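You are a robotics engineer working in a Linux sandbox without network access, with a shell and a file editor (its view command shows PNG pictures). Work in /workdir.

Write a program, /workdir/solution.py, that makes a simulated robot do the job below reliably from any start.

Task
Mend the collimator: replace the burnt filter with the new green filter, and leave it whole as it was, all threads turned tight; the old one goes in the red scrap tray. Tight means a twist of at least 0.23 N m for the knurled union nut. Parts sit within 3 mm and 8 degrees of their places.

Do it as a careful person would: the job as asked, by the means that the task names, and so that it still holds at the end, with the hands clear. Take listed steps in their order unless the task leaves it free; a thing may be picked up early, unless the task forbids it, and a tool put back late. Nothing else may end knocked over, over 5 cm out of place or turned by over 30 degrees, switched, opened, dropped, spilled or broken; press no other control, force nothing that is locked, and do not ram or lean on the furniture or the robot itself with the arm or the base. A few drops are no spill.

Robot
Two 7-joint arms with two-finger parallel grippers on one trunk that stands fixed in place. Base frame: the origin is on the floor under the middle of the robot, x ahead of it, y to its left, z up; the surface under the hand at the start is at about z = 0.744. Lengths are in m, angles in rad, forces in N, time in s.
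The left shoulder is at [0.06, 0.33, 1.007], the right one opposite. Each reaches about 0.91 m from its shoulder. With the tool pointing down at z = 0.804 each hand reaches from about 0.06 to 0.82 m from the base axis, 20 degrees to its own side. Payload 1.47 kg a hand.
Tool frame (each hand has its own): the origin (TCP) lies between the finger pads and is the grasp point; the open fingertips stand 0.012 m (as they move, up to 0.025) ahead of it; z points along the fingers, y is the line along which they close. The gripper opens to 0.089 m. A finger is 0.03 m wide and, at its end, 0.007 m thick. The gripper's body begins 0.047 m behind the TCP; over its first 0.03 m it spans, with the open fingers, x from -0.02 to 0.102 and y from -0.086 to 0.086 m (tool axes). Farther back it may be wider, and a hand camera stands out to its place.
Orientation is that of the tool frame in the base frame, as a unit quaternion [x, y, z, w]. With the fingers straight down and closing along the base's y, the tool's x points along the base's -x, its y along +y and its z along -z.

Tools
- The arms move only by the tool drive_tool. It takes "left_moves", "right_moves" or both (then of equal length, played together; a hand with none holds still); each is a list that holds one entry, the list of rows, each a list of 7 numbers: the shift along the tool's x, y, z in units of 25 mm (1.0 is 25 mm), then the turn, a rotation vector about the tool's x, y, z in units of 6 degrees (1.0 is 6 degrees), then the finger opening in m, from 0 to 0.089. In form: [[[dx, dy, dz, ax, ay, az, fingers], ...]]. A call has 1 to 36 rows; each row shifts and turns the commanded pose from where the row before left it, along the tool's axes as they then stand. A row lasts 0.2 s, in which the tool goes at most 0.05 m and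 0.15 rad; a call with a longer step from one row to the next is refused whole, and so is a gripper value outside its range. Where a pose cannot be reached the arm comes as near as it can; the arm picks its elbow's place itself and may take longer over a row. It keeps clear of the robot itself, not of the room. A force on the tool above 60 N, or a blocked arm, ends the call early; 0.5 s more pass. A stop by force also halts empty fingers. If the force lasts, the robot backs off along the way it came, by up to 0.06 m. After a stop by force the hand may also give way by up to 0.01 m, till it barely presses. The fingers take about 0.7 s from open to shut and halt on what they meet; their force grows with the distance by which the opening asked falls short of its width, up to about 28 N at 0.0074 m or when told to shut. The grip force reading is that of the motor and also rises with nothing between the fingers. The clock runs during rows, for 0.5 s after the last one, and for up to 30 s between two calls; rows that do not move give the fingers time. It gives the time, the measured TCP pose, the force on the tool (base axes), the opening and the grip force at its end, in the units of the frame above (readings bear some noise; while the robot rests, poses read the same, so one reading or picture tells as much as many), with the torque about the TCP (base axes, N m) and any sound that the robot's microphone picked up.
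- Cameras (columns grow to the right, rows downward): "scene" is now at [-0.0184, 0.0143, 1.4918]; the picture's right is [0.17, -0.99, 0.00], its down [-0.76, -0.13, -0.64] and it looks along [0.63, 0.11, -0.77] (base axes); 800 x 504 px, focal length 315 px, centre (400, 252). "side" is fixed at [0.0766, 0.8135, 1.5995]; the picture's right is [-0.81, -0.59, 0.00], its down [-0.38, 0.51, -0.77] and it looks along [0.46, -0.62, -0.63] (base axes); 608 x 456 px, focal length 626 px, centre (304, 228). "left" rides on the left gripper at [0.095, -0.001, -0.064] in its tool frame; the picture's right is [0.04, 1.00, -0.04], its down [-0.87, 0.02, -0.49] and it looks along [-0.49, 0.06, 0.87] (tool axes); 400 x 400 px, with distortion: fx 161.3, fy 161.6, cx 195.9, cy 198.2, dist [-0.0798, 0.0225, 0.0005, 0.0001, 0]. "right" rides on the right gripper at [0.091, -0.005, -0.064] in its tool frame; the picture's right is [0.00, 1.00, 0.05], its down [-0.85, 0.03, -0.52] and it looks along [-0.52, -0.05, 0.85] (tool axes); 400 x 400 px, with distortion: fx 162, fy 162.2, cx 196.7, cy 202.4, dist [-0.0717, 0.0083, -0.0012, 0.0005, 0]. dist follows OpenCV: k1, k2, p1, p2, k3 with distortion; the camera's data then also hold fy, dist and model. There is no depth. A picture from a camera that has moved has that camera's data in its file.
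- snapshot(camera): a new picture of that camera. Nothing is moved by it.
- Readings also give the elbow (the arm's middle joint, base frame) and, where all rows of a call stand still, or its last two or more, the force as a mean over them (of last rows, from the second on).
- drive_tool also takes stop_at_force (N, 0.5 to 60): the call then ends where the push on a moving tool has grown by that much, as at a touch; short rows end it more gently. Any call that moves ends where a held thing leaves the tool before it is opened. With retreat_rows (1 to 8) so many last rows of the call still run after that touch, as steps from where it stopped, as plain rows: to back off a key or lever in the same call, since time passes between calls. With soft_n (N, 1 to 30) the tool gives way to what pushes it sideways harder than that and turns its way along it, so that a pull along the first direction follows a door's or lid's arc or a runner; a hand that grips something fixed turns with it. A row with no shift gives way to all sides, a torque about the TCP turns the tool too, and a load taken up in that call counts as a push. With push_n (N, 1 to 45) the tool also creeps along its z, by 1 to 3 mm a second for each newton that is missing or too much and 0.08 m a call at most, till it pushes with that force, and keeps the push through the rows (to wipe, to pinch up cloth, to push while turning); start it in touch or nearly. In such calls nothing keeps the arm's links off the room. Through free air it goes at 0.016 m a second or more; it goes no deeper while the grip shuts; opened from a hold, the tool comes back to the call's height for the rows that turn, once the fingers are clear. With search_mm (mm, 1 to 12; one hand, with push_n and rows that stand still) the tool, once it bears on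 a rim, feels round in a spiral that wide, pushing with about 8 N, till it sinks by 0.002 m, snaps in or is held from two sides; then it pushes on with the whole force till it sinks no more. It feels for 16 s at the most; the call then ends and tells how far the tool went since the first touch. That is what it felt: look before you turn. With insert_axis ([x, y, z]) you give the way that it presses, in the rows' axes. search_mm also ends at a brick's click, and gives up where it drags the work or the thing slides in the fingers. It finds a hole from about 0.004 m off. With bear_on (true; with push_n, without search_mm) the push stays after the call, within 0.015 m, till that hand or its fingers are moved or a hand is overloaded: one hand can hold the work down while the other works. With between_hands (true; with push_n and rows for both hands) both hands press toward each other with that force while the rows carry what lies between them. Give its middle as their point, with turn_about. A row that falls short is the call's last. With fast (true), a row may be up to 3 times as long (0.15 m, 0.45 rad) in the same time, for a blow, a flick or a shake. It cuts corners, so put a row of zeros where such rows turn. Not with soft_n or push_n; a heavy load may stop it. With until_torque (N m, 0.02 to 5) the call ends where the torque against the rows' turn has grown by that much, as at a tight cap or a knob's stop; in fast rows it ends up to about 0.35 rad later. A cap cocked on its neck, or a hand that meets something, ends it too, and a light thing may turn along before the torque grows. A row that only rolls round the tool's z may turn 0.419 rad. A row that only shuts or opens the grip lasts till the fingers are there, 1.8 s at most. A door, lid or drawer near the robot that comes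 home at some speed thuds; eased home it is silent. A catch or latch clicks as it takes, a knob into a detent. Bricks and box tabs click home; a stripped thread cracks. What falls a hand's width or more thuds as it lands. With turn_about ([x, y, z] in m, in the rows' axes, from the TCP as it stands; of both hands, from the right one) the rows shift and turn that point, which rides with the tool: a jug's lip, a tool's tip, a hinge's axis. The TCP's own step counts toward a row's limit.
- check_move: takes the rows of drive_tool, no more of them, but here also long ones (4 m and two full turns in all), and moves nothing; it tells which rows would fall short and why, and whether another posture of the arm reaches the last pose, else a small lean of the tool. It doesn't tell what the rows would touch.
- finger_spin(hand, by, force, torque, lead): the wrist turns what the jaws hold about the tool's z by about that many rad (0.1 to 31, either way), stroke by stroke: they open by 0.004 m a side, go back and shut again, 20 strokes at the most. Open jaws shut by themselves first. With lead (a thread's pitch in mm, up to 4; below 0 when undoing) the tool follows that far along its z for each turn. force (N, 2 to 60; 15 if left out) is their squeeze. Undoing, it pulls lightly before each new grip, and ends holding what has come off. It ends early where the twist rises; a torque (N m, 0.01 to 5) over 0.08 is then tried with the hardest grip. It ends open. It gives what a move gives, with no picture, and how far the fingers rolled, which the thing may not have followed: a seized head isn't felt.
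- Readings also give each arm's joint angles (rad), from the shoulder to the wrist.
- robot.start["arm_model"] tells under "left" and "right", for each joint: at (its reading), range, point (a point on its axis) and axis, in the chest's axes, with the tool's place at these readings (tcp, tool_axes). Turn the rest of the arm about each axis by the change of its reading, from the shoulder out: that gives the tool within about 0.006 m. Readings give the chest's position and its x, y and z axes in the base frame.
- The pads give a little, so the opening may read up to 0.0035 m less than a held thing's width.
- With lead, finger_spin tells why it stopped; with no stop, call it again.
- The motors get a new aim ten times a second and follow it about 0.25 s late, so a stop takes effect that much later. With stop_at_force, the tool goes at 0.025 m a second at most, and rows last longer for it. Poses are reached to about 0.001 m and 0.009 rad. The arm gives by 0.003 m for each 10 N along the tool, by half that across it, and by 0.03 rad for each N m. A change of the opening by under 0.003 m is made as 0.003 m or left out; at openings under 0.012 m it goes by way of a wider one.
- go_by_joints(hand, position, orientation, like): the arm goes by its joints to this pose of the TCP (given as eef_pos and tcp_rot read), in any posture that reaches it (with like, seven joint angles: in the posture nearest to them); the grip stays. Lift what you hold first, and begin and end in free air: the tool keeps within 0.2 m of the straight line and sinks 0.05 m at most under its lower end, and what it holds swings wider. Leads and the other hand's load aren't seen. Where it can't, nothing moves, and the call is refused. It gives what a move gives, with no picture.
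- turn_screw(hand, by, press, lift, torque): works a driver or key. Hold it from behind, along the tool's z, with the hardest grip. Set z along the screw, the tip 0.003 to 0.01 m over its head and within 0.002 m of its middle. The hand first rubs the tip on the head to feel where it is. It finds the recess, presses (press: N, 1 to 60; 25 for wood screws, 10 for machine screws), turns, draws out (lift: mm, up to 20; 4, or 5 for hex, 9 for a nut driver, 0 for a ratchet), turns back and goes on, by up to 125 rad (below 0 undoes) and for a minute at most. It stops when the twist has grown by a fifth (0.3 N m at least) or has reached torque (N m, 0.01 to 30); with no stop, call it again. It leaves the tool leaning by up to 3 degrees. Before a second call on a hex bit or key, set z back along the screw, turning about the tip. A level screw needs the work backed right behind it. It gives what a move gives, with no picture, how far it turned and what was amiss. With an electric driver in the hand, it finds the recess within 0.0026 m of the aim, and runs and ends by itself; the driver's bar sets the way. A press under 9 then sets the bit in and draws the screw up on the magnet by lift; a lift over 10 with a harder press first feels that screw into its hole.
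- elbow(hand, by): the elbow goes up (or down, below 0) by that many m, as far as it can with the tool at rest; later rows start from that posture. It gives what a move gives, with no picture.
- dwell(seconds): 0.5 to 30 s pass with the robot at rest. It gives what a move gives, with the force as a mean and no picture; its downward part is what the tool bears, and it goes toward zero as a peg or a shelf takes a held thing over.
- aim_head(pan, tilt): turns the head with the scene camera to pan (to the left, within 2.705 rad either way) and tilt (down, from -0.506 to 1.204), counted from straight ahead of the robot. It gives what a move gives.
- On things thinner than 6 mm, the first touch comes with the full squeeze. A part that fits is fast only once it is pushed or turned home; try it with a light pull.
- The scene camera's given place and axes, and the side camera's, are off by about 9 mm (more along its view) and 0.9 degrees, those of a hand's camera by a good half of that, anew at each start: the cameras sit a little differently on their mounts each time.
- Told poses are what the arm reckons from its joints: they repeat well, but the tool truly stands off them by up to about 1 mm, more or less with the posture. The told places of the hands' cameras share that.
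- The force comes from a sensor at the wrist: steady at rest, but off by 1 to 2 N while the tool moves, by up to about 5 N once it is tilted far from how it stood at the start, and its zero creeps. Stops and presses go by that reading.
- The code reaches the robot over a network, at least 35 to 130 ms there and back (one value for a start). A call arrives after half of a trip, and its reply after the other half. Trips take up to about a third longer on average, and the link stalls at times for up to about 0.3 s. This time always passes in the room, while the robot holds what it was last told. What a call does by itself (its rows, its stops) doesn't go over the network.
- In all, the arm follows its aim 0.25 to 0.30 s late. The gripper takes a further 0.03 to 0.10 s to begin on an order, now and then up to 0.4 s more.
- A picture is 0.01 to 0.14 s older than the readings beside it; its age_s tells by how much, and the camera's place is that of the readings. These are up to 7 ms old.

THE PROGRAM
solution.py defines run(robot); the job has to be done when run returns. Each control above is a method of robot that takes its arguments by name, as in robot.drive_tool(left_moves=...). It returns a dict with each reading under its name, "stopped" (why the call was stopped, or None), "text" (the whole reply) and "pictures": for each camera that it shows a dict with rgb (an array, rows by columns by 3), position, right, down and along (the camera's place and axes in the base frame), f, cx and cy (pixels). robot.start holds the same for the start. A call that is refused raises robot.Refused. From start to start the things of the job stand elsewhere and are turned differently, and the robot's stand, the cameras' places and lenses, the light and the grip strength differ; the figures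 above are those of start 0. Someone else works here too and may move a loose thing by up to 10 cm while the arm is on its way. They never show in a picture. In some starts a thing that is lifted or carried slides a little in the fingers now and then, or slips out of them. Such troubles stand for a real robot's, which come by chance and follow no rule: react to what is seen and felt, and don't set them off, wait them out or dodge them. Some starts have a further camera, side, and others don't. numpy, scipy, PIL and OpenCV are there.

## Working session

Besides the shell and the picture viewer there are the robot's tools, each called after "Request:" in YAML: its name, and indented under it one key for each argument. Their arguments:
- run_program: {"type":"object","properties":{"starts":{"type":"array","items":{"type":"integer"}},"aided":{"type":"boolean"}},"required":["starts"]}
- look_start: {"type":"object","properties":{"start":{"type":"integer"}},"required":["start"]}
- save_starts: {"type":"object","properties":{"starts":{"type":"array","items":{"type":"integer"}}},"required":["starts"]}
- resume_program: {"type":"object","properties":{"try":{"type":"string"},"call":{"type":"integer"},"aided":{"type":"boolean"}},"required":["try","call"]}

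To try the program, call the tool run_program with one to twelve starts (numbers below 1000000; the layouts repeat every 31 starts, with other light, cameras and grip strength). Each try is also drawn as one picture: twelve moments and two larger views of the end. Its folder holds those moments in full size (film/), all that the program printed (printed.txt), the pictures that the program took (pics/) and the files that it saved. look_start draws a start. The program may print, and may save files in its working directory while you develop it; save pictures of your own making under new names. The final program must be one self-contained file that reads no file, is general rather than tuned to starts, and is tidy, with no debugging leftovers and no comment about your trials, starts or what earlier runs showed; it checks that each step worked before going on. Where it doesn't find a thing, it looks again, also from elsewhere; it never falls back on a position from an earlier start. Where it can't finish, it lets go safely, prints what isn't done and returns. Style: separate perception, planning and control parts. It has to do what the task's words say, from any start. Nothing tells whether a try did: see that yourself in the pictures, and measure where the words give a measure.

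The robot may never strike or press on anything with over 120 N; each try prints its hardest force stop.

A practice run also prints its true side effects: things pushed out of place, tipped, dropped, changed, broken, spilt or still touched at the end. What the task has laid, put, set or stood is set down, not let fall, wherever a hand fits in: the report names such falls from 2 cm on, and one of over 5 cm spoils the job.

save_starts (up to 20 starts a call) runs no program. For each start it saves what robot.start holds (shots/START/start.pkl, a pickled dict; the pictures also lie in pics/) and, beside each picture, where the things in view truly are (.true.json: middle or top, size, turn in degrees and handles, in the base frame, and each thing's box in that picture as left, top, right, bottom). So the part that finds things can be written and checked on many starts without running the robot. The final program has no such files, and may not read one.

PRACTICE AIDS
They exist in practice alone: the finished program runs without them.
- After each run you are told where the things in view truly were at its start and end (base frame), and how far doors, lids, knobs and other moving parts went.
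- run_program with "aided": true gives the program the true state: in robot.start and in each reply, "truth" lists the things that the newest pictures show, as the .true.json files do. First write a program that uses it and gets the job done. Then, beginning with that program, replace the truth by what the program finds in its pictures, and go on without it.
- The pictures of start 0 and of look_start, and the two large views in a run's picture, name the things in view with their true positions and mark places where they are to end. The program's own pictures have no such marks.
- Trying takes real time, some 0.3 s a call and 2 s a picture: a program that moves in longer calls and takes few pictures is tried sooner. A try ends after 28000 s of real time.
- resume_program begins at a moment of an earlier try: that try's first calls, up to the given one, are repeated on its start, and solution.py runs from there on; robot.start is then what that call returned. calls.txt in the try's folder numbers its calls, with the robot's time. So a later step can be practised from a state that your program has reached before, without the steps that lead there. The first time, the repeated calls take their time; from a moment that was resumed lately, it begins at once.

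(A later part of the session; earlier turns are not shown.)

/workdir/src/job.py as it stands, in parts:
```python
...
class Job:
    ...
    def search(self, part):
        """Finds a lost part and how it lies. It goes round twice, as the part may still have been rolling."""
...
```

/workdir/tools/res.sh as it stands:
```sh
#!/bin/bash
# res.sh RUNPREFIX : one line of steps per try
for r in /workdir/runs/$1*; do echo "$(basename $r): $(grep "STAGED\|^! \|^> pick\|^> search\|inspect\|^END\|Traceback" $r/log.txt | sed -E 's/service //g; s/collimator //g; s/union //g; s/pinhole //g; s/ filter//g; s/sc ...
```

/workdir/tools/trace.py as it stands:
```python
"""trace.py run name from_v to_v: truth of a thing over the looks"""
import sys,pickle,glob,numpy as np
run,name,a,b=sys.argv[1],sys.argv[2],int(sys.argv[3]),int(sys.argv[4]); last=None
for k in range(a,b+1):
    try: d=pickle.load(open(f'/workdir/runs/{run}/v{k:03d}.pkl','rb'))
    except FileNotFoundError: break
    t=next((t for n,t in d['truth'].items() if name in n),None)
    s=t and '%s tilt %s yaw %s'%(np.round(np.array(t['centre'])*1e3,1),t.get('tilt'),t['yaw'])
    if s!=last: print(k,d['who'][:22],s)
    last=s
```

Request:
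run_program:
  starts: [16,21,22,23,24,25,26,27,28,29,30,1]
  aided: true

```text
start 16: the program ran to its end; ended at 627 s after 345 calls; force stops 0; side effects: none; picture: runs/015_start16/film.png
truly, at the start (base frame, m): collimator service stand middle [0.63, 0.076, 0.75], turned -87.0 degrees; green filter middle [0.577, 0.164, 0.74], turned -72.0 degrees; brass collimator tube middle [0.63, 0.076, 0.819], turned -87.0 degrees; knurled union nut middle [0.63, 0.076, 0.784], turned -87.0 degrees; red scrap tray top [0.641, -0.067, 0.735], turned 100.0 degrees; lab beaker middle [0.416, 0.413, 0.778], turned 30.0 degrees; crystallising dish middle [0.488, 0.042, 0.746], turned -95.0 degrees; service board middle [0.635, 0.255, 0.735], turned -84.0 degrees; red scrap tray middle [0.641, -0.067, 0.745], turned -80.0 degrees
truly, at the end (base frame, m): collimator service stand middle [0.63, 0.077, 0.75], turned -87.0 degrees; green filter middle [0.63, 0.077, 0.774], turned 87.0 degrees; blue pinhole disc middle [0.63, 0.077, 0.785], turned -137.0 degrees; brass collimator tube middle [0.63, 0.077, 0.819], turned 125.0 degrees; knurled union nut middle [0.63, 0.077, 0.784], turned 95.0 degrees; burnt filter middle [0.64, -0.055, 0.742], turned -144.0 degrees; red scrap tray top [0.641, -0.067, 0.735], turned 100.0 degrees; lab beaker middle [0.416, 0.413, 0.778], turned 30.0 degrees
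Trying again: staged union nut.
Trying again: staged collimator tube.

start 21: the program ran to its end; ended at 577 s after 341 calls; force stops 0; side effects: none; picture: runs/015_start21/film.png
truly, at the start (base frame, m): collimator service stand middle [0.696, 0.039, 0.767], turned -70.0 degrees; green filter middle [0.682, 0.137, 0.762], turned -48.0 degrees; brass collimator tube middle [0.696, 0.039, 0.841], turned -70.0 degrees; knurled union nut middle [0.696, 0.039, 0.803], turned -70.0 degrees; red scrap tray top [0.678, -0.143, 0.75], turned 75.0 degrees; crystallising dish middle [0.493, -0.044, 0.761], turned -64.0 degrees; red scrap tray middle [0.678, -0.143, 0.761], turned -105.0 degrees; service board middle [0.652, 0.201, 0.75], turned -74.0 degrees; lint-free cloth middle [0.732, -0.487, 0.857], its own corners [[0.831, -0.546, 0.857], [0.792, -0.394, 0.858], [0.639, -0.43, 0.859], [0.678, -0.582, 0.857]], 100% lying open
truly, at the end (base frame, m): collimator service stand middle [0.697, 0.039, 0.767], turned -70.0 degrees; green filter middle [0.697, 0.039, 0.792], turned 14.0 degrees; blue pinhole disc middle [0.697, 0.039, 0.804], turned -70.0 degrees; brass collimator tube middle [0.696, 0.039, 0.841], turned -178.0 degrees; knurled union nut middle [0.697, 0.039, 0.803], turned 134.0 degrees; burnt filter middle [0.679, -0.144, 0.758], turned -83.0 degrees; red scrap tray top [0.678, -0.143, 0.75], turned 75.0 degrees
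Trying again: staged union nut.
Trying again: staged collimator tube.

start 22: the program ran to its end; ended at 482 s after 266 calls; force stops 0; side effects: none; picture: runs/015_start22/film.png
truly, at the start (base frame, m): collimator service stand middle [0.563, -0.006, 0.75], turned -91.0 degrees; green filter middle [0.492, 0.232, 0.739], turned 68.0 degrees; brass collimator tube middle [0.563, -0.006, 0.815], turned -91.0 degrees; knurled union nut middle [0.563, -0.006, 0.783], turned -176.0 degrees; red scrap tray top [0.545, -0.16, 0.736], turned 77.0 degrees; crystallising dish middle [0.454, 0.019, 0.747], turned -92.0 degrees; service board middle [0.606, 0.164, 0.736], turned -87.0 degrees; conical flask middle [0.428, 0.388, 0.804], turned -146.0 degrees; red scrap tray middle [0.545, -0.16, 0.746], turned -103.0 degrees; long-stemmed green ball middle [0.587, 0.377, 0.787], turned 170.0 degrees; collimator leaflet middle [0.807, 0.031, 0.865], turned -99.0 degrees
truly, at the end (base frame, m): collimator service stand middle [0.562, -0.005, 0.75], turned -92.0 degrees; green filter middle [0.562, -0.005, 0.772], turned 9.0 degrees; blue pinhole disc middle [0.561, -0.005, 0.783], turned -92.0 degrees; brass collimator tube middle [0.561, -0.005, 0.815], turned -61.0 degrees; knurled union nut middle [0.562, -0.005, 0.782], turned 11.0 degrees; burnt filter middle [0.547, -0.156, 0.743], turned -69.0 degrees; red scrap tray top [0.545, -0.16, 0.736], turned 77.0 degrees; conical flask middle [0.428, 0.388, 0.804], turned -146.0 degrees; lint-free cloth middle [0.59, -0.522, 0.843], its own corners [[0.681, -0.592, 0.843], [0.66, -0.436, 0.844], [0.504, -0.454, 0.845], [0.525, -0.61, 0.843]], 100% lying open; long-stemmed green ball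 middle [0.587, 0.377, 0.787], turned 170.0 degrees
Trying again: staged union nut.
Trying again: the union nut slipped out.

start 23: the program ran to its end; ended at 684 s after 375 calls; force stops 0; side effects: none; picture: runs/015_start23/film.png
truly, at the start (base frame, m): collimator service stand middle [0.7, -0.166, 0.762], turned -75.0 degrees; green filter middle [0.616, 0.055, 0.757], turned 81.0 degrees; brass collimator tube middle [0.7, -0.166, 0.838], turned -75.0 degrees; knurled union nut middle [0.7, -0.166, 0.799], turned -75.0 degrees; red scrap tray top [0.647, -0.326, 0.745], turned 70.0 degrees; crystallising dish middle [0.445, -0.203, 0.756], turned -69.0 degrees; wash bottle middle [0.451, -0.44, 0.845], turned -144.0 degrees; lab beaker middle [0.518, 0.307, 0.788], turned 56.0 degrees; service board middle [0.641, 0.024, 0.745], turned -96.0 degrees; reagent jar middle [0.653, 0.287, 0.796], turned -69.0 degrees; red scrap tray middle [0.647, -0.326, 0.755], turned -110.0 degrees
truly, at the end (base frame, m): collimator service stand middle [0.7, -0.166, 0.762], turned -75.0 degrees; green filter middle [0.7, -0.166, 0.788], turned -179.0 degrees; blue pinhole disc middle [0.7, -0.166, 0.8], turned 100.0 degrees; brass collimator tube middle [0.7, -0.167, 0.838], turned -75.0 degrees; knurled union nut middle [0.7, -0.166, 0.799], turned -113.0 degrees; burnt filter middle [0.647, -0.326, 0.753], turned -73.0 degrees; red scrap tray top [0.647, -0.326, 0.745], turned 70.0 degrees; wash bottle middle [0.451, -0.44, 0.845], turned -144.0 degrees; lab beaker middle [0.518, 0.307, 0.788], turned 56.0 degrees; crystallising dish middle [0.445, -0.203, 0.756], turned -69.0 degrees; reagent jar middle [0.653, 0.287, 0.796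], turned -69.0 degrees
Trying again: staged pinhole disc.
Trying again: the union nut slipped out.
Trying again: staged union nut.

start 24: the program ran to its end; ended at 476 s after 262 calls; force stops 0; side effects: none; picture: runs/015_start24/film.png
truly, at the start (base frame, m): collimator service stand middle [0.622, -0.045, 0.763], turned -135.0 degrees; green filter middle [0.641, 0.133, 0.758], turned 96.0 degrees; brass collimator tube middle [0.622, -0.045, 0.832], turned -135.0 degrees; knurled union nut middle [0.622, -0.045, 0.797], turned -135.0 degrees; red scrap tray top [0.589, -0.22, 0.748], turned 115.0 degrees; crystallising dish middle [0.396, -0.068, 0.76], turned -124.0 degrees; red scrap tray middle [0.589, -0.22, 0.758], turned -65.0 degrees; alumina grit tub middle [0.382, -0.477, 0.833], turned 14.0 degrees; service board middle [0.631, 0.145, 0.747], turned -98.0 degrees; conical flask middle [0.55, 0.412, 0.816], turned -111.0 degrees
truly, at the end (base frame, m): collimator service stand middle [0.622, -0.045, 0.763], turned -135.0 degrees; green filter middle [0.622, -0.045, 0.786], turned 82.0 degrees; blue pinhole disc middle [0.622, -0.045, 0.798], turned -136.0 degrees; brass collimator tube middle [0.623, -0.045, 0.832], turned -135.0 degrees; knurled union nut middle [0.622, -0.045, 0.797], turned -89.0 degrees; burnt filter middle [0.59, -0.216, 0.755], turned -151.0 degrees; red scrap tray top [0.589, -0.22, 0.748], turned 115.0 degrees; alumina grit tub middle [0.382, -0.477, 0.833], turned 14.0 degrees; conical flask middle [0.55, 0.412, 0.816], turned -111.0 degrees; lint-free cloth middle [0.664, -0.552, 0.854], its own corners [[0.761, -0.612, 0.854], [0.725, -0.459, 0.855], [0.571, -0.493, 0.856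], [0.607, -0.646, 0.855]], 100% lying open
Trying again: staged union nut.

start 25: the program ran to its end; ended at 480 s after 264 calls; force stops 0; side effects: none; picture: runs/015_start25/film.png
truly, at the start (base frame, m): collimator service stand middle [0.68, 0.077, 0.753], turned -67.0 degrees; green filter middle [0.588, 0.209, 0.748], turned -135.0 degrees; brass collimator tube middle [0.68, 0.077, 0.829], turned -67.0 degrees; knurled union nut middle [0.68, 0.077, 0.79], turned -67.0 degrees; red scrap tray top [0.617, -0.107, 0.737], turned 81.0 degrees; conical flask middle [0.462, 0.448, 0.805], turned -34.0 degrees; service board middle [0.566, 0.248, 0.736], turned -84.0 degrees; crystallising dish middle [0.507, 0.038, 0.747], turned -39.0 degrees; long-stemmed green ball middle [0.502, -0.33, 0.791], turned -138.0 degrees; red scrap tray middle [0.617, -0.107, 0.747], turned -99.0 degrees
truly, at the end (base frame, m): collimator service stand middle [0.681, 0.077, 0.753], turned -67.0 degrees; green filter middle [0.681, 0.077, 0.779], turned 164.0 degrees; blue pinhole disc middle [0.681, 0.077, 0.792], turned -68.0 degrees; brass collimator tube middle [0.681, 0.077, 0.829], turned -67.0 degrees; knurled union nut middle [0.681, 0.077, 0.79], turned -126.0 degrees; burnt filter middle [0.605, -0.106, 0.745], turned 3.0 degrees; red scrap tray top [0.617, -0.107, 0.737], turned 81.0 degrees; conical flask middle [0.462, 0.448, 0.805], turned -34.0 degrees; long-stemmed green ball middle [0.502, -0.33, 0.791], turned -138.0 degrees; service board middle [0.566, 0.248, 0.736], turned -84.0 degrees
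Trying again: staged pinhole disc.
Trying again: staged green filter.

start 26: the program ran to its end; ended at 2123 s after 1388 calls; force stops 0; side effects: none; picture: runs/015_start26/film.png
truly, at the start (base frame, m): collimator service stand middle [0.628, 0.042, 0.754], turned -114.0 degrees; green filter middle [0.586, 0.143, 0.749], turned -32.0 degrees; brass collimator tube middle [0.628, 0.042, 0.823], turned -114.0 degrees; knurled union nut middle [0.628, 0.042, 0.788], turned -114.0 degrees; red scrap tray top [0.633, -0.154, 0.739], turned 62.0 degrees; red scrap tray middle [0.633, -0.154, 0.749], turned -118.0 degrees; crystallising dish middle [0.517, -0.069, 0.751], turned -84.0 degrees; lint-free cloth middle [0.683, -0.503, 0.845], its own corners [[0.778, -0.567, 0.845], [0.747, -0.413, 0.846], [0.593, -0.441, 0.847], [0.623, -0.595, 0.846]], 100% lying open; service board middle [0.609, 0.208, 0.738], turned -105.0 degrees; conical flask middle [0.545, 0.461, 0.807], turned 141.0 degrees
truly, at the end (base frame, m): collimator service stand middle [0.641, 0.027, 0.754], turned -120.0 degrees; green filter middle [0.64, 0.027, 0.777], turned 173.0 degrees; brass collimator tube middle [0.64, 0.027, 0.823], turned -97.0 degrees; knurled union nut middle [0.641, 0.027, 0.788], turned 133.0 degrees; burnt filter middle [0.634, -0.152, 0.746], turned 85.0 degrees; red scrap tray top [0.633, -0.154, 0.739], turned 62.0 degrees; conical flask middle [0.545, 0.461, 0.807], turned 141.0 degrees; lint-free cloth middle [0.683, -0.503, 0.845], its own corners [[0.778, -0.567, 0.845], [0.747, -0.413, 0.846], [0.593, -0.441, 0.847], [0.623, -0.595, 0.846]], 100% lying open
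Trying again: staged pinhole disc.
Trying again: staged green filter.
Trying again: the pinhole disc slipped out.
Trying again: the union nut doesn't come tight.
Trying again: the union nut doesn't come tight.
Trying again: the union nut doesn't come tight.
Stopped: the union nut doesn't come off. Not done: put the collimator together and tighten its nut.

start 27: the program ran to its end; ended at 710 s after 411 calls; force stops 0; side effects: none; picture: runs/015_start27/film.png
truly, at the start (base frame, m): collimator service stand middle [0.705, 0.019, 0.751], turned -65.0 degrees; green filter middle [0.647, 0.168, 0.747], turned 103.0 degrees; brass collimator tube middle [0.705, 0.019, 0.823], turned -65.0 degrees; knurled union nut middle [0.705, 0.019, 0.786], turned -65.0 degrees; red scrap tray top [0.664, -0.218, 0.735], turned 99.0 degrees; bench cleaner spray middle [0.46, -0.404, 0.866], turned -16.0 degrees; red scrap tray middle [0.664, -0.218, 0.745], turned -81.0 degrees; crystallising dish middle [0.455, -0.109, 0.747], turned -105.0 degrees; long-stemmed green ball middle [0.562, -0.06, 0.784], turned 20.0 degrees; lab beaker middle [0.433, 0.38, 0.779], turned 12.0 degrees; lint-free cloth middle [0.721, -0.52, 0.842], its own corners [[0.823, -0.573, 0.842], [0.775, -0.423, 0.843], [0.625, -0.468, 0.844], [0.672, -0.618, 0.843]], 100% lying open; service board middle [0.607, 0.178, 0.735], turned -88.0 degrees
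truly, at the end (base frame, m): collimator service stand middle [0.705, 0.021, 0.751], turned -110.0 degrees; green filter middle [0.705, 0.02, 0.776], turned -57.0 degrees; blue pinhole disc middle [0.705, 0.02, 0.788], turned -118.0 degrees; brass collimator tube middle [0.705, 0.02, 0.823], turned -113.0 degrees; knurled union nut middle [0.705, 0.021, 0.786], turned 128.0 degrees; burnt filter middle [0.661, -0.218, 0.743], turned -69.0 degrees; red scrap tray top [0.664, -0.218, 0.735], turned 99.0 degrees; bench cleaner spray middle [0.46, -0.404, 0.866], turned -16.0 degrees; lab beaker middle [0.433, 0.38, 0.779], turned 12.0 degrees
Trying again: staged union nut.
Trying again: staged burnt filter.
Trying again: the fingers met something on the way to the green filter.

start 28: the program ran to its end; ended at 632 s after 351 calls; force stops 0; side effects: none; picture: runs/015_start28/film.png
truly, at the start (base frame, m): collimator service stand middle [0.683, 0.042, 0.759], turned -116.0 degrees; green filter middle [0.635, 0.214, 0.756], turned 114.0 degrees; brass collimator tube middle [0.683, 0.042, 0.83], turned -116.0 degrees; knurled union nut middle [0.683, 0.042, 0.794], turned -116.0 degrees; red scrap tray top [0.681, -0.185, 0.744], turned 72.0 degrees; bench cleaner spray middle [0.474, -0.387, 0.874], turned -167.0 degrees; red scrap tray middle [0.681, -0.185, 0.754], turned -108.0 degrees; crystallising dish middle [0.482, 0.019, 0.754], turned -93.0 degrees; lint-free cloth middle [0.689, -0.507, 0.85], its own corners [[0.777, -0.581, 0.85], [0.762, -0.424, 0.851], [0.606, -0.436, 0.852], [0.62, -0.593, 0.851]], 100% lying open; service board middle [0.7, 0.214, 0.744], turned -93.0 degrees; collimator leaflet middle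 [0.919, -0.089, 0.872], turned -85.0 degrees
truly, at the end (base frame, m): collimator service stand middle [0.682, 0.043, 0.759], turned -117.0 degrees; green filter middle [0.682, 0.043, 0.783], turned 98.0 degrees; blue pinhole disc middle [0.682, 0.043, 0.795], turned -53.0 degrees; brass collimator tube middle [0.682, 0.043, 0.83], turned -122.0 degrees; knurled union nut middle [0.682, 0.043, 0.794], turned -54.0 degrees; burnt filter middle [0.681, -0.182, 0.751], turned 157.0 degrees; red scrap tray top [0.681, -0.185, 0.744], turned 72.0 degrees; bench cleaner spray middle [0.474, -0.387, 0.874], turned -167.0 degrees; lint-free cloth middle [0.689, -0.507, 0.85], its own corners [[0.777, -0.581, 0.85], [0.762, -0.424, 0.851], [0.606, -0.436, 0.852], [0.62, -0.593, 0.851]], 100% lying open
Trying again: staged green filter.
Trying again: staged union nut.

start 29: the program ran to its end; ended at 2769 s after 1853 calls; force stops 0; side effects: none; picture: runs/015_start29/film.png
truly, at the start (base frame, m): collimator service stand middle [0.56, 0.018, 0.767], turned -99.0 degrees; green filter middle [0.617, 0.159, 0.763], turned -106.0 degrees; brass collimator tube middle [0.56, 0.018, 0.836], turned -99.0 degrees; knurled union nut middle [0.56, 0.018, 0.8], turned -99.0 degrees; red scrap tray top [0.625, -0.19, 0.752], turned 101.0 degrees; reagent jar middle [0.425, -0.372, 0.799], turned 86.0 degrees; crystallising dish middle [0.386, -0.028, 0.762], turned -52.0 degrees; red scrap tray middle [0.625, -0.19, 0.762], turned -79.0 degrees; service board middle [0.573, 0.192, 0.751], turned -83.0 degrees; lint-free cloth middle [0.627, -0.509, 0.858], its own corners [[0.721, -0.575, 0.858], [0.693, -0.42, 0.859], [0.538, -0.445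, 0.86], [0.565, -0.599, 0.859]], 100% lying open; long-stemmed green ball middle [0.474, 0.422, 0.799], turned -64.0 degrees
truly, at the end (base frame, m): collimator service stand middle [0.587, 0.032, 0.767], turned 49.0 degrees; green filter middle [0.587, 0.032, 0.79], turned -5.0 degrees; brass collimator tube middle [0.587, 0.032, 0.836], turned 57.0 degrees; knurled union nut middle [0.587, 0.032, 0.8], turned 158.0 degrees; burnt filter middle [0.626, -0.187, 0.759], turned -132.0 degrees; red scrap tray top [0.625, -0.19, 0.752], turned 101.0 degrees; reagent jar middle [0.425, -0.372, 0.799], turned 86.0 degrees; long-stemmed green ball middle [0.474, 0.422, 0.799], turned -64.0 degrees; lint-free cloth middle [0.627, -0.509, 0.858], its own corners [[0.721, -0.575, 0.858], [0.693, -0.42, 0.859], [0.538, -0.445, 0.86], [0.565, -0.599, 0.859]], 100% lying open
Trying again: staged union nut.
Trying again: staged collimator tube.
Trying again: the union nut doesn't come tight.
Trying again: the union nut doesn't come tight.
Trying again: the union nut doesn't come tight.
Trying again: the union nut doesn't come tight.
Trying again: the union nut doesn't come tight.
Stopped: the service stand isn't to be seen. Not done: put the collimator together and tighten its nut.

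start 30: the program ran to its end; ended at 607 s after 347 calls; force stops 0; side effects: none; picture: runs/015_start30/film.png
truly, at the start (base frame, m): collimator service stand middle [0.592, 0.026, 0.757], turned -65.0 degrees; green filter middle [0.614, 0.178, 0.753], turned 52.0 degrees; brass collimator tube middle [0.592, 0.026, 0.827], turned -65.0 degrees; knurled union nut middle [0.592, 0.026, 0.791], turned -65.0 degrees; red scrap tray top [0.565, -0.144, 0.741], turned 107.0 degrees; crystallising dish middle [0.44, -0.066, 0.753], turned -115.0 degrees; red scrap tray middle [0.565, -0.144, 0.751], turned -73.0 degrees; service board middle [0.554, 0.183, 0.741], turned -74.0 degrees
truly, at the end (base frame, m): collimator service stand middle [0.592, 0.026, 0.757], turned -68.0 degrees; green filter middle [0.591, 0.026, 0.781], turned 85.0 degrees; blue pinhole disc middle [0.591, 0.026, 0.793], turned -65.0 degrees; brass collimator tube middle [0.591, 0.026, 0.827], turned -27.0 degrees; knurled union nut middle [0.592, 0.026, 0.791], turned 51.0 degrees; burnt filter middle [0.566, -0.142, 0.749], turned -114.0 degrees; red scrap tray top [0.565, -0.144, 0.741], turned 107.0 degrees; lint-free cloth middle [0.652, -0.506, 0.848], its own corners [[0.75, -0.566, 0.848], [0.712, -0.413, 0.849], [0.559, -0.448, 0.85], [0.597, -0.6, 0.849]], 100% lying open
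Trying again: staged union nut.
Trying again: the union nut slipped out.
Trying again: staged collimator tube.
Trying again: the green filter slipped out.

start 1: the program ran to its end; ended at 557 s after 326 calls; force stops 0; side effects: none; picture: runs/015_start1/film.png
truly, at the start (base frame, m): collimator service stand middle [0.621, -0.035, 0.75], turned -85.0 degrees; green filter middle [0.657, 0.172, 0.746], turned 171.0 degrees; brass collimator tube middle [0.621, -0.035, 0.821], turned -85.0 degrees; knurled union nut middle [0.621, -0.035, 0.785], turned -85.0 degrees; red scrap tray top [0.596, -0.192, 0.735], turned 85.0 degrees; conical flask middle [0.429, -0.403, 0.803], turned 92.0 degrees; red scrap tray middle [0.596, -0.192, 0.746], turned -95.0 degrees; crystallising dish middle [0.413, -0.069, 0.747], turned -127.0 degrees; service board middle [0.595, 0.205, 0.735], turned -90.0 degrees; lint-free cloth middle [0.675, -0.52, 0.842], its own corners [[0.774, -0.579, 0.842], [0.734, -0.426, 0.843], [0.581, -0.463, 0.844], [0.621, -0.616, 0.842]], 100% lying open
truly, at the end (base frame, m): collimator service stand middle [0.622, -0.034, 0.75], turned -87.0 degrees; green filter middle [0.622, -0.033, 0.774], turned -173.0 degrees; blue pinhole disc middle [0.622, -0.033, 0.786], turned -84.0 degrees; brass collimator tube middle [0.622, -0.033, 0.821], turned -129.0 degrees; knurled union nut middle [0.622, -0.034, 0.785], turned 87.0 degrees; burnt filter middle [0.6, -0.192, 0.743], turned -150.0 degrees; red scrap tray top [0.596, -0.192, 0.735], turned 85.0 degrees; conical flask middle [0.429, -0.403, 0.803], turned 92.0 degrees; lint-free cloth middle [0.675, -0.52, 0.842], its own corners [[0.774, -0.579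, 0.842], [0.734, -0.426, 0.843], [0.581, -0.463, 0.844], [0.621, -0.616, 0.842]], 100% lying open
Trying again: staged collimator tube.
Trying again: staged union nut.
```

```bash
cd /workdir && tools/res.sh 015 420; for s in 26 27 29; do echo == $s; awk '/> do_up/{f=1} f' runs/015_start$s/log.txt | grep turn_by | head -60 | sed -E 's/.*turn_by<(.).* roll (\S+) .*F \[.* ([-0-9.]+) *\] Tz (\S+).*/\1 \2:\4/' | paste -sd' '; done
```

```text
015_start1: ?green [.93 0/0] nut>b tube>b DROP ?tube [.79 100/101] disc>b burnt>t green>s disc>s tube>s ?tube [.87 0/0] tube>s nut>s DROP ?nut [.67 14/16] tube>b tube>s nut>s nut>s 787
015_start16: ?green [.89 162/16] nut>b DROP nut>b tube>b DROP tube>b disc>b burnt>t green>s ?green [.83 93/90] green>s ?green [.97 0/0] green>s disc>s tube>s ?tube [.90 111/110] tube>s ?tube [.95 0/0] tube>s nut>s 985
015_start21: ?green [.96 0/0] nut>b DROP nut>b tube>b DROP ?tube [.90 100/101] disc>b burnt>t green>s disc>s tube>s ?tube [.90 100/101] tube>s ?tube [.90 100/101] tube>s ?tube [.98 0/0] tube>s nut>s 969
015_start22: ?green [.97 0/0] nut>b DROP nut>b !(nut slipped out')) nut>b tube>b disc>b burnt>t green>s disc>s tube>s nut>s 830
015_start23: ?green [.89 0/0] nut>b tube>b disc>b DROP ?disc [.81 180/0] burnt>t green>s disc>s ?disc [.78 180/180] disc>s ?disc [.82 0/0] disc>s tube>s nut>s !(nut slipped out')) ?nut [.83 90/90] nut>s ?nut [.75 0/0] nut>s DROP ?nut [.84 0/0] nut>s 964
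015_start24: ?green [.99 0/0] nut>b tube>b disc>b burnt>t green>s disc>s tube>s nut>s DROP ?nut [.86 0/0] nut>s 739
015_start25: ?green [.97 0/0] nut>b tube>b disc>b DROP ?disc [.90 0/0] burnt>t green>s DROP ?green [.96 0/0] green>s disc>s tube>s nut>s 703
015_start26: ?green [.92 0/0] nut>b tube>b disc>b DROP ?disc [.59 93/93] burnt>t green>s DROP ?green [.94 0/0] green>s disc>s ?disc [.79 88/90] disc>s ?disc [.89 0/0] disc>s !(disc slipped out')) ?disc [.87 0/0] disc>s tube>s nut>s !(nut doesn't come tight")) !(nut doesn't come tight")) nut>b nut>s !(nut doesn't come tight")) !(nut doesn't come tight")) nut>b nut>s !(nut doesn't come tight")) !(nut doesn't come tight")) nut>b !(n
015_start27: ?green [.91 0/0] nut>b DROP ?nut S inspect nut False share -0.57 moved None S inspect nut False share -0.39 moved None [.67 88/90] tube>b disc>b burnt>t DROP burnt>t ?burnt [.96 0/0] green>s ?green [.97 0/0] green>s !(fingers met something on the way t) ?green [.98 0/0] green>s disc>s tube>s nut>s ?nut [.79 0/0] nut>s 1084
015_start28: ?green [.91 0/0] nut>b tube>b disc>b burnt>t green>s DROP ?green [.88 0/0] green>s disc>s tube>s nut>s DROP ?nut [.84 180/180] nut>s ?nut [.68 91/90] nut>s ?nut [.67 89/90] nut>s ?nut [.81 0/0] nut>s 963
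015_start29: ?green [.99 0/0] nut>b DROP nut>b tube>b disc>b burnt>t green>s ?green [.95 0/0] green>s disc>s tube>s DROP tube>b tube>s nut>s !(nut doesn't come tight")) !(nut doesn't come tight")) nut>b nut>s !(nut doesn't come tight")) !(nut doesn't come tight")) nut>b nut>s !(nut doesn't come tight")) !(nut doesn't come tight")) nut>b nut>s !(nut doesn't come tight")) !(nut doesn't come tight")) nut>b nut>s !(nut doesn't come t
015_start30: ?green [.93 0/0] nut>b DROP nut>b !(nut slipped out')) nut>b tube>b DROP ?tube [.90 0/0] disc>b burnt>t green>s !(green slipped out')) ?green [.78 94/90] green>s ?green [.95 0/0] green>s disc>s tube>s nut>s 920
== 26
s -1.01:-0.02 s -2.22:0.02 s 1.38:0.00 s 0.18:-0.02 s -1.01:0.00 s -2.22:0.01 s 1.37:0.02 s 0.20:0.02 s -1.01:0.01 s -2.21:0.03 s 1.37:0.04 s 0.19:0.05 s -1.00:0.02 s -1.34:-0.14 t -1.36:0.13 t -1.39:0.15 t -1.43:0.19 t -1.46:0.17 t -1.50:0.19 t -1.52:0.16 t -1.55:0.18 t -1.59:0.19 t -1.62:0.19 t -1.65:0.20 t -1.69:0.18 t -1.72:0.20 t -1.75:0.17 t -1.79:0.16 t -1.82:0.19 t -1.85:0.20 t -1.89:0.17 t -1.92:0.17 t -1.95:0.17 t -1.98:0.20 t -2.02:0.21 t -2.05:0.19 t -2.08:0.18 t -2.12:0.10 t -2.15:0.20 t -2.19:0.21 t -2.22:0.20 t -2.25:0.20 t 1.34:0.21 t 1.31:0.21 s 0.14:0.18 s 0.12:-0.15 t 0.09:0.21 t 0.07:0.20 t 0.04:0.17 t 0.00:0.18 t -0.03:0.18 t -0.07:0.19 t -0.10:0.18 t -0.13:0.20 t -0.16:0.20 t -0.20:0.19 t -0.23:0.17 t -0.26:0.17 t -0.29:0.17 t -0.33:0.20
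== 27
s -1.06:-0.04 s 0.22:-0.01 s -1.06:-0.03 s 0.22:-0.01 s -1.07:-0.02 s 0.22:-0.01 s -1.07:0.01 s 0.22:0.03 s -1.06:-0.02 s 0.23:0.00 s -1.06:0.00 s 0.21:0.01 s -1.06:0.01 s 0.22:0.03 s -1.06:-0.01 s 0.22:0.03 s -1.06:0.00 s 0.23:-0.13 t 0.20:0.14 t 0.17:0.16 t 0.13:0.18 t 0.09:0.18 t 0.06:0.21 t 0.02:0.23 t -0.02:0.26 t -0.05:0.26 t -0.10:0.23 t -0.12:0.25 t -0.17:0.31 t -0.20:0.29 t -0.24:0.27 t -0.28:0.27 t -0.32:0.27 t -0.36:0.31 t -0.39:0.33 t -0.43:0.29 t -0.46:0.29 t -0.50:0.30 t -0.55:0.25 t -0.58:0.32 t -0.61:0.33 t -0.65:0.31 t -0.69:0.27 t -0.73:0.26 t -0.76:0.26 t -0.80:0.30 t -0.84:0.27 t -0.88:0.22 s 1.37:-0.27 t 1.35:0.25 t 1.32:0.36 t 1.29:0.39
== 29
s -1.28:0.01 s -2.33:-0.02 s 1.28:-0.01 s 0.07:0.01 s -1.12:-0.02 s -2.31:0.02 s 1.28:-0.01 s 0.08:0.00 s -1.12:0.01 s -2.31:-0.03 s 1.28:-0.01 s 0.08:0.00 s -1.12:0.03 s -2.32:0.03 s 1.27:0.01 s 0.08:0.03 s -1.12:0.00 s -1.80:-0.16 t -1.82:0.16 t -1.85:0.18 t -1.89:0.20 t -1.92:0.20 t -1.95:0.25 t -1.98:0.26 t -2.01:0.29 t -2.04:0.30 t -2.07:0.32 t -2.10:0.28 t -2.14:0.29 t -2.17:0.32 t -2.21:0.30 t -2.23:0.31 t -2.27:0.28 t -2.30:0.28 t -2.33:0.32 t 1.25:0.31 t 1.22:0.26 t 1.19:0.32 t 1.16:0.29 t 1.12:0.29 t 1.08:0.28 t 1.05:0.32 t 1.02:0.28 t 0.99:0.32 t 0.96:0.32 t 0.93:0.30 t 0.89:0.31 t 0.86:0.31 s -0.20:0.26 s -1.25:0.21 s -1.35:-0.19 t -1.36:0.30 t -1.40:0.32 t -1.43:0.30 t -1.46:0.30 t -1.49:0.29 t -1.52:0.30 t -1.55:0.31 t -1.59:0.29 t -1.62:0.30
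```

```bash
cd /workdir
cat > tools/tq.py <<'E'
import sys,re,glob
for r in sys.argv[1:]:
  for f in sorted(glob.glob(f'/workdir/runs/{r}/log.txt')):
    on=0; out=[]
    for l in open(f):
        if l.startswith('> do_up'): on+=1
        if on==1 and 'tighten' in l and 'turn_by' in l:
            F=list(map(float,re.search(r' F \[(.*?)\]',l)[1].split())); out.append('%s(%.0f,%.0f,%.0f)'%(re.search(r'Tz -?0?(\S+)',l)[1],*F))
    print(f.split('/')[3],len(out),' '.join(out[:33][::-max(1,len(out[:33])//6)][::-1]).replace('-0','0'))
E
python3 tools/tq.py '015*' '012*'; for s in 26 29 27; do python3 tools/trace.py 015_start$s 'stand' 1 140 | head -8; done;  python3 tools/trace.py 015_start26 'nut' 80 120 | head
```

```text
015_start1 7 .14(0,0,0) .16(-2,0,0) .15(0,-1,0) .17(-2,0,0) .16(-2,1,0) .36(-2,1,0) .59(0,2,0)
015_start16 7 .21(0,-1,0) .23(-1,-1,0) .24(0,-1,0) .25(0,0,0) .28(0,0,0) .26(0,0,0) .45(0,0,0)
015_start21 11 .13(0,0,0) .14(0,0,0) .18(0,0,0) .19(0,-1,0) .21(0,0,0) .23(0,0,0) .24(1,-1,0) .25(0,0,0) .27(0,-1,0) .27(0,-1,0) .42(0,0,0)
015_start22 10 .17(0,0,0) .17(0,0,0) .19(0,0,0) .22(0,0,0) .22(0,1,0) .22(0,0,0) .23(0,0,0) .28(0,0,0) .36(0,0,0) .45(0,0,0)
015_start23 9 .17(0,0,0) .19(0,1,0) .21(0,1,0) .23(0,0,0) .24(0,0,0) .25(0,1,0) .25(0,0,0) .34(-1,0,0) .51(2,2,0)
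015_start24 7 .14(0,0,0) .15(0,0,0) .14(0,0,0) .13(0,-1,0) .25(0,-1,0) .26(0,0,0) .44(-2,0,0)
015_start25 9 .16(0,0,0) .18(0,0,0) .21(0,0,0) .23(0,0,0) .27(0,0,0) .26(0,0,0) .27(0,-1,0) .27(1,0,0) .71(0,0,0)
015_start26 210 .19(0,0,-1) .19(0,1,0) .17(2,0,0) .17(1,0,0) .18(0,0,0) .20(0,0,-1) .17(0,0,0)
015_start27 33 .18(-1,-1,1) .26(-2,0,0) .27(0,-1,-2) .29(0,0,-1) .33(-1,0,0) .30(-1,0,1) .39(0,-1,1)
015_start28 7 .17(0,0,0) .19(0,0,-1) .20(0,0,0) .23(0,0,0) .21(0,0,0) .22(0,0,0) .52(0,0,0)
015_start29 240 .20(0,0,0) .30(0,-1,0) .30(0,0,0) .31(0,-1,0) .28(0,0,0) .30(0,0,0) .30(0,0,0)
015_start30 13 .17(0,0,0) .20(0,0,-1) .17(0,0,0) .13(0,0,0) .22(0,0,-1) .34(0,-1,-1) .42(0,0,0)
012_start0 0 
012_start10 10 .18(1,0,0) .21(1,0,-1) .24(1,1,-1) .25(1,0,0) .27(1,0,0) .30(1,0,0) .32(1,0,0) .33(0,1,0) .33(0,1,0) .52(1,0,0)
012_start11 6 .14(0,0,0) .15(0,0,0) .18(0,0,0) .17(-2,1,0) .16(0,0,0) .77(-1,0,0)
012_start12 5 .24(1,-1,0) .25(1,0,0) .23(1,-1,0) .25(1,0,0) .51(2,-1,0)
012_start2 0 
012_start3 0 
012_start4 0 
012_start5 0 
012_start6 10 .18(-1,0,-1) .20(-1,0,-1) .21(-1,0,0) .23(-1,0,0) .25(-1,0,0) .24(-1,1,0) .27(-1,0,0) .27(-1,0,0) .27(-1,0,0) .54(-1,-1,-1)
012_start7 11 .15(0,0,0) .16(0,0,0) .17(0,0,0) .18(0,0,0) .23(0,0,0) .23(0,1,0) .25(0,1,0) .24(1,0,0) .27(0,0,0) .25(1,0,0) .61(0,1,0)
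012_start8 14 .16(0,0,0) .22(0,0,0) .25(0,0,0) .30(0,0,0) .33(0,0,0) .34(0,0,0) .44(0,0,0)
012_start9 0 
1 look_over<survey [628.  42. 754.] tilt 0 yaw -114.0
16 lift<unscrew [627.  43. 754.] tilt 0 yaw 67.0
87 look_round<take_stock [627.  41. 754.] tilt 0 yaw 86.0
92 lift<unscrew [629.  39. 754.] tilt 0 yaw -162.0
98 look_round<take_stock [634.  29. 754.] tilt 0 yaw 50.0
103 lift<unscrew [632.  33. 754.] tilt 0 yaw 159.0
110 look_round<take_stock [642.  30. 754.] tilt 0 yaw -153.0
1 look_over<survey [560.  18. 767.] tilt 0 yaw -99.0
16 lift<unscrew [558.  18. 767.] tilt 0 yaw -93.0
68 look_round<take_stock [566.  16. 767.] tilt 0 yaw -162.0
73 lift<unscrew [568.  15. 767.] tilt 0 yaw -147.0
79 look_round<take_stock [571.  24. 767.] tilt 0 yaw 177.0
84 lift<unscrew [571.  23. 767.] tilt 0 yaw -105.0
90 look_round<take_stock [576.  26. 767.] tilt 0 yaw 41.0
95 lift<unscrew [577.  26. 767.] tilt 0 yaw -33.0
1 look_over<survey [705.  19. 751.] tilt 0 yaw -65.0
16 lift<unscrew [704.  21. 751.] tilt 0 yaw -65.0
80 sight<reach_round [665. 232. 764.] tilt 0 yaw 136.0
85 lift [665. 232. 765.] tilt 0 yaw 136.0
86 bring_over [627.  42. 894.] tilt 0 yaw -156.0
87 look_round<take_stock [627.  41. 788.] tilt 0 yaw -62.0
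92 lift<unscrew [630.  39. 794.] tilt 0 yaw 47.0
93 bring_over [606. 209. 799.] tilt 0 yaw -87.0
94 set_down [607. 210. 764.] tilt 0 yaw -88.0
96 lift [607. 211. 765.] tilt 0 yaw -88.0
97 bring_over [630.  38. 893.] tilt 0 yaw -154.0
98 look_round<take_stock [634.  29. 788.] tilt 0 yaw 138.0
```

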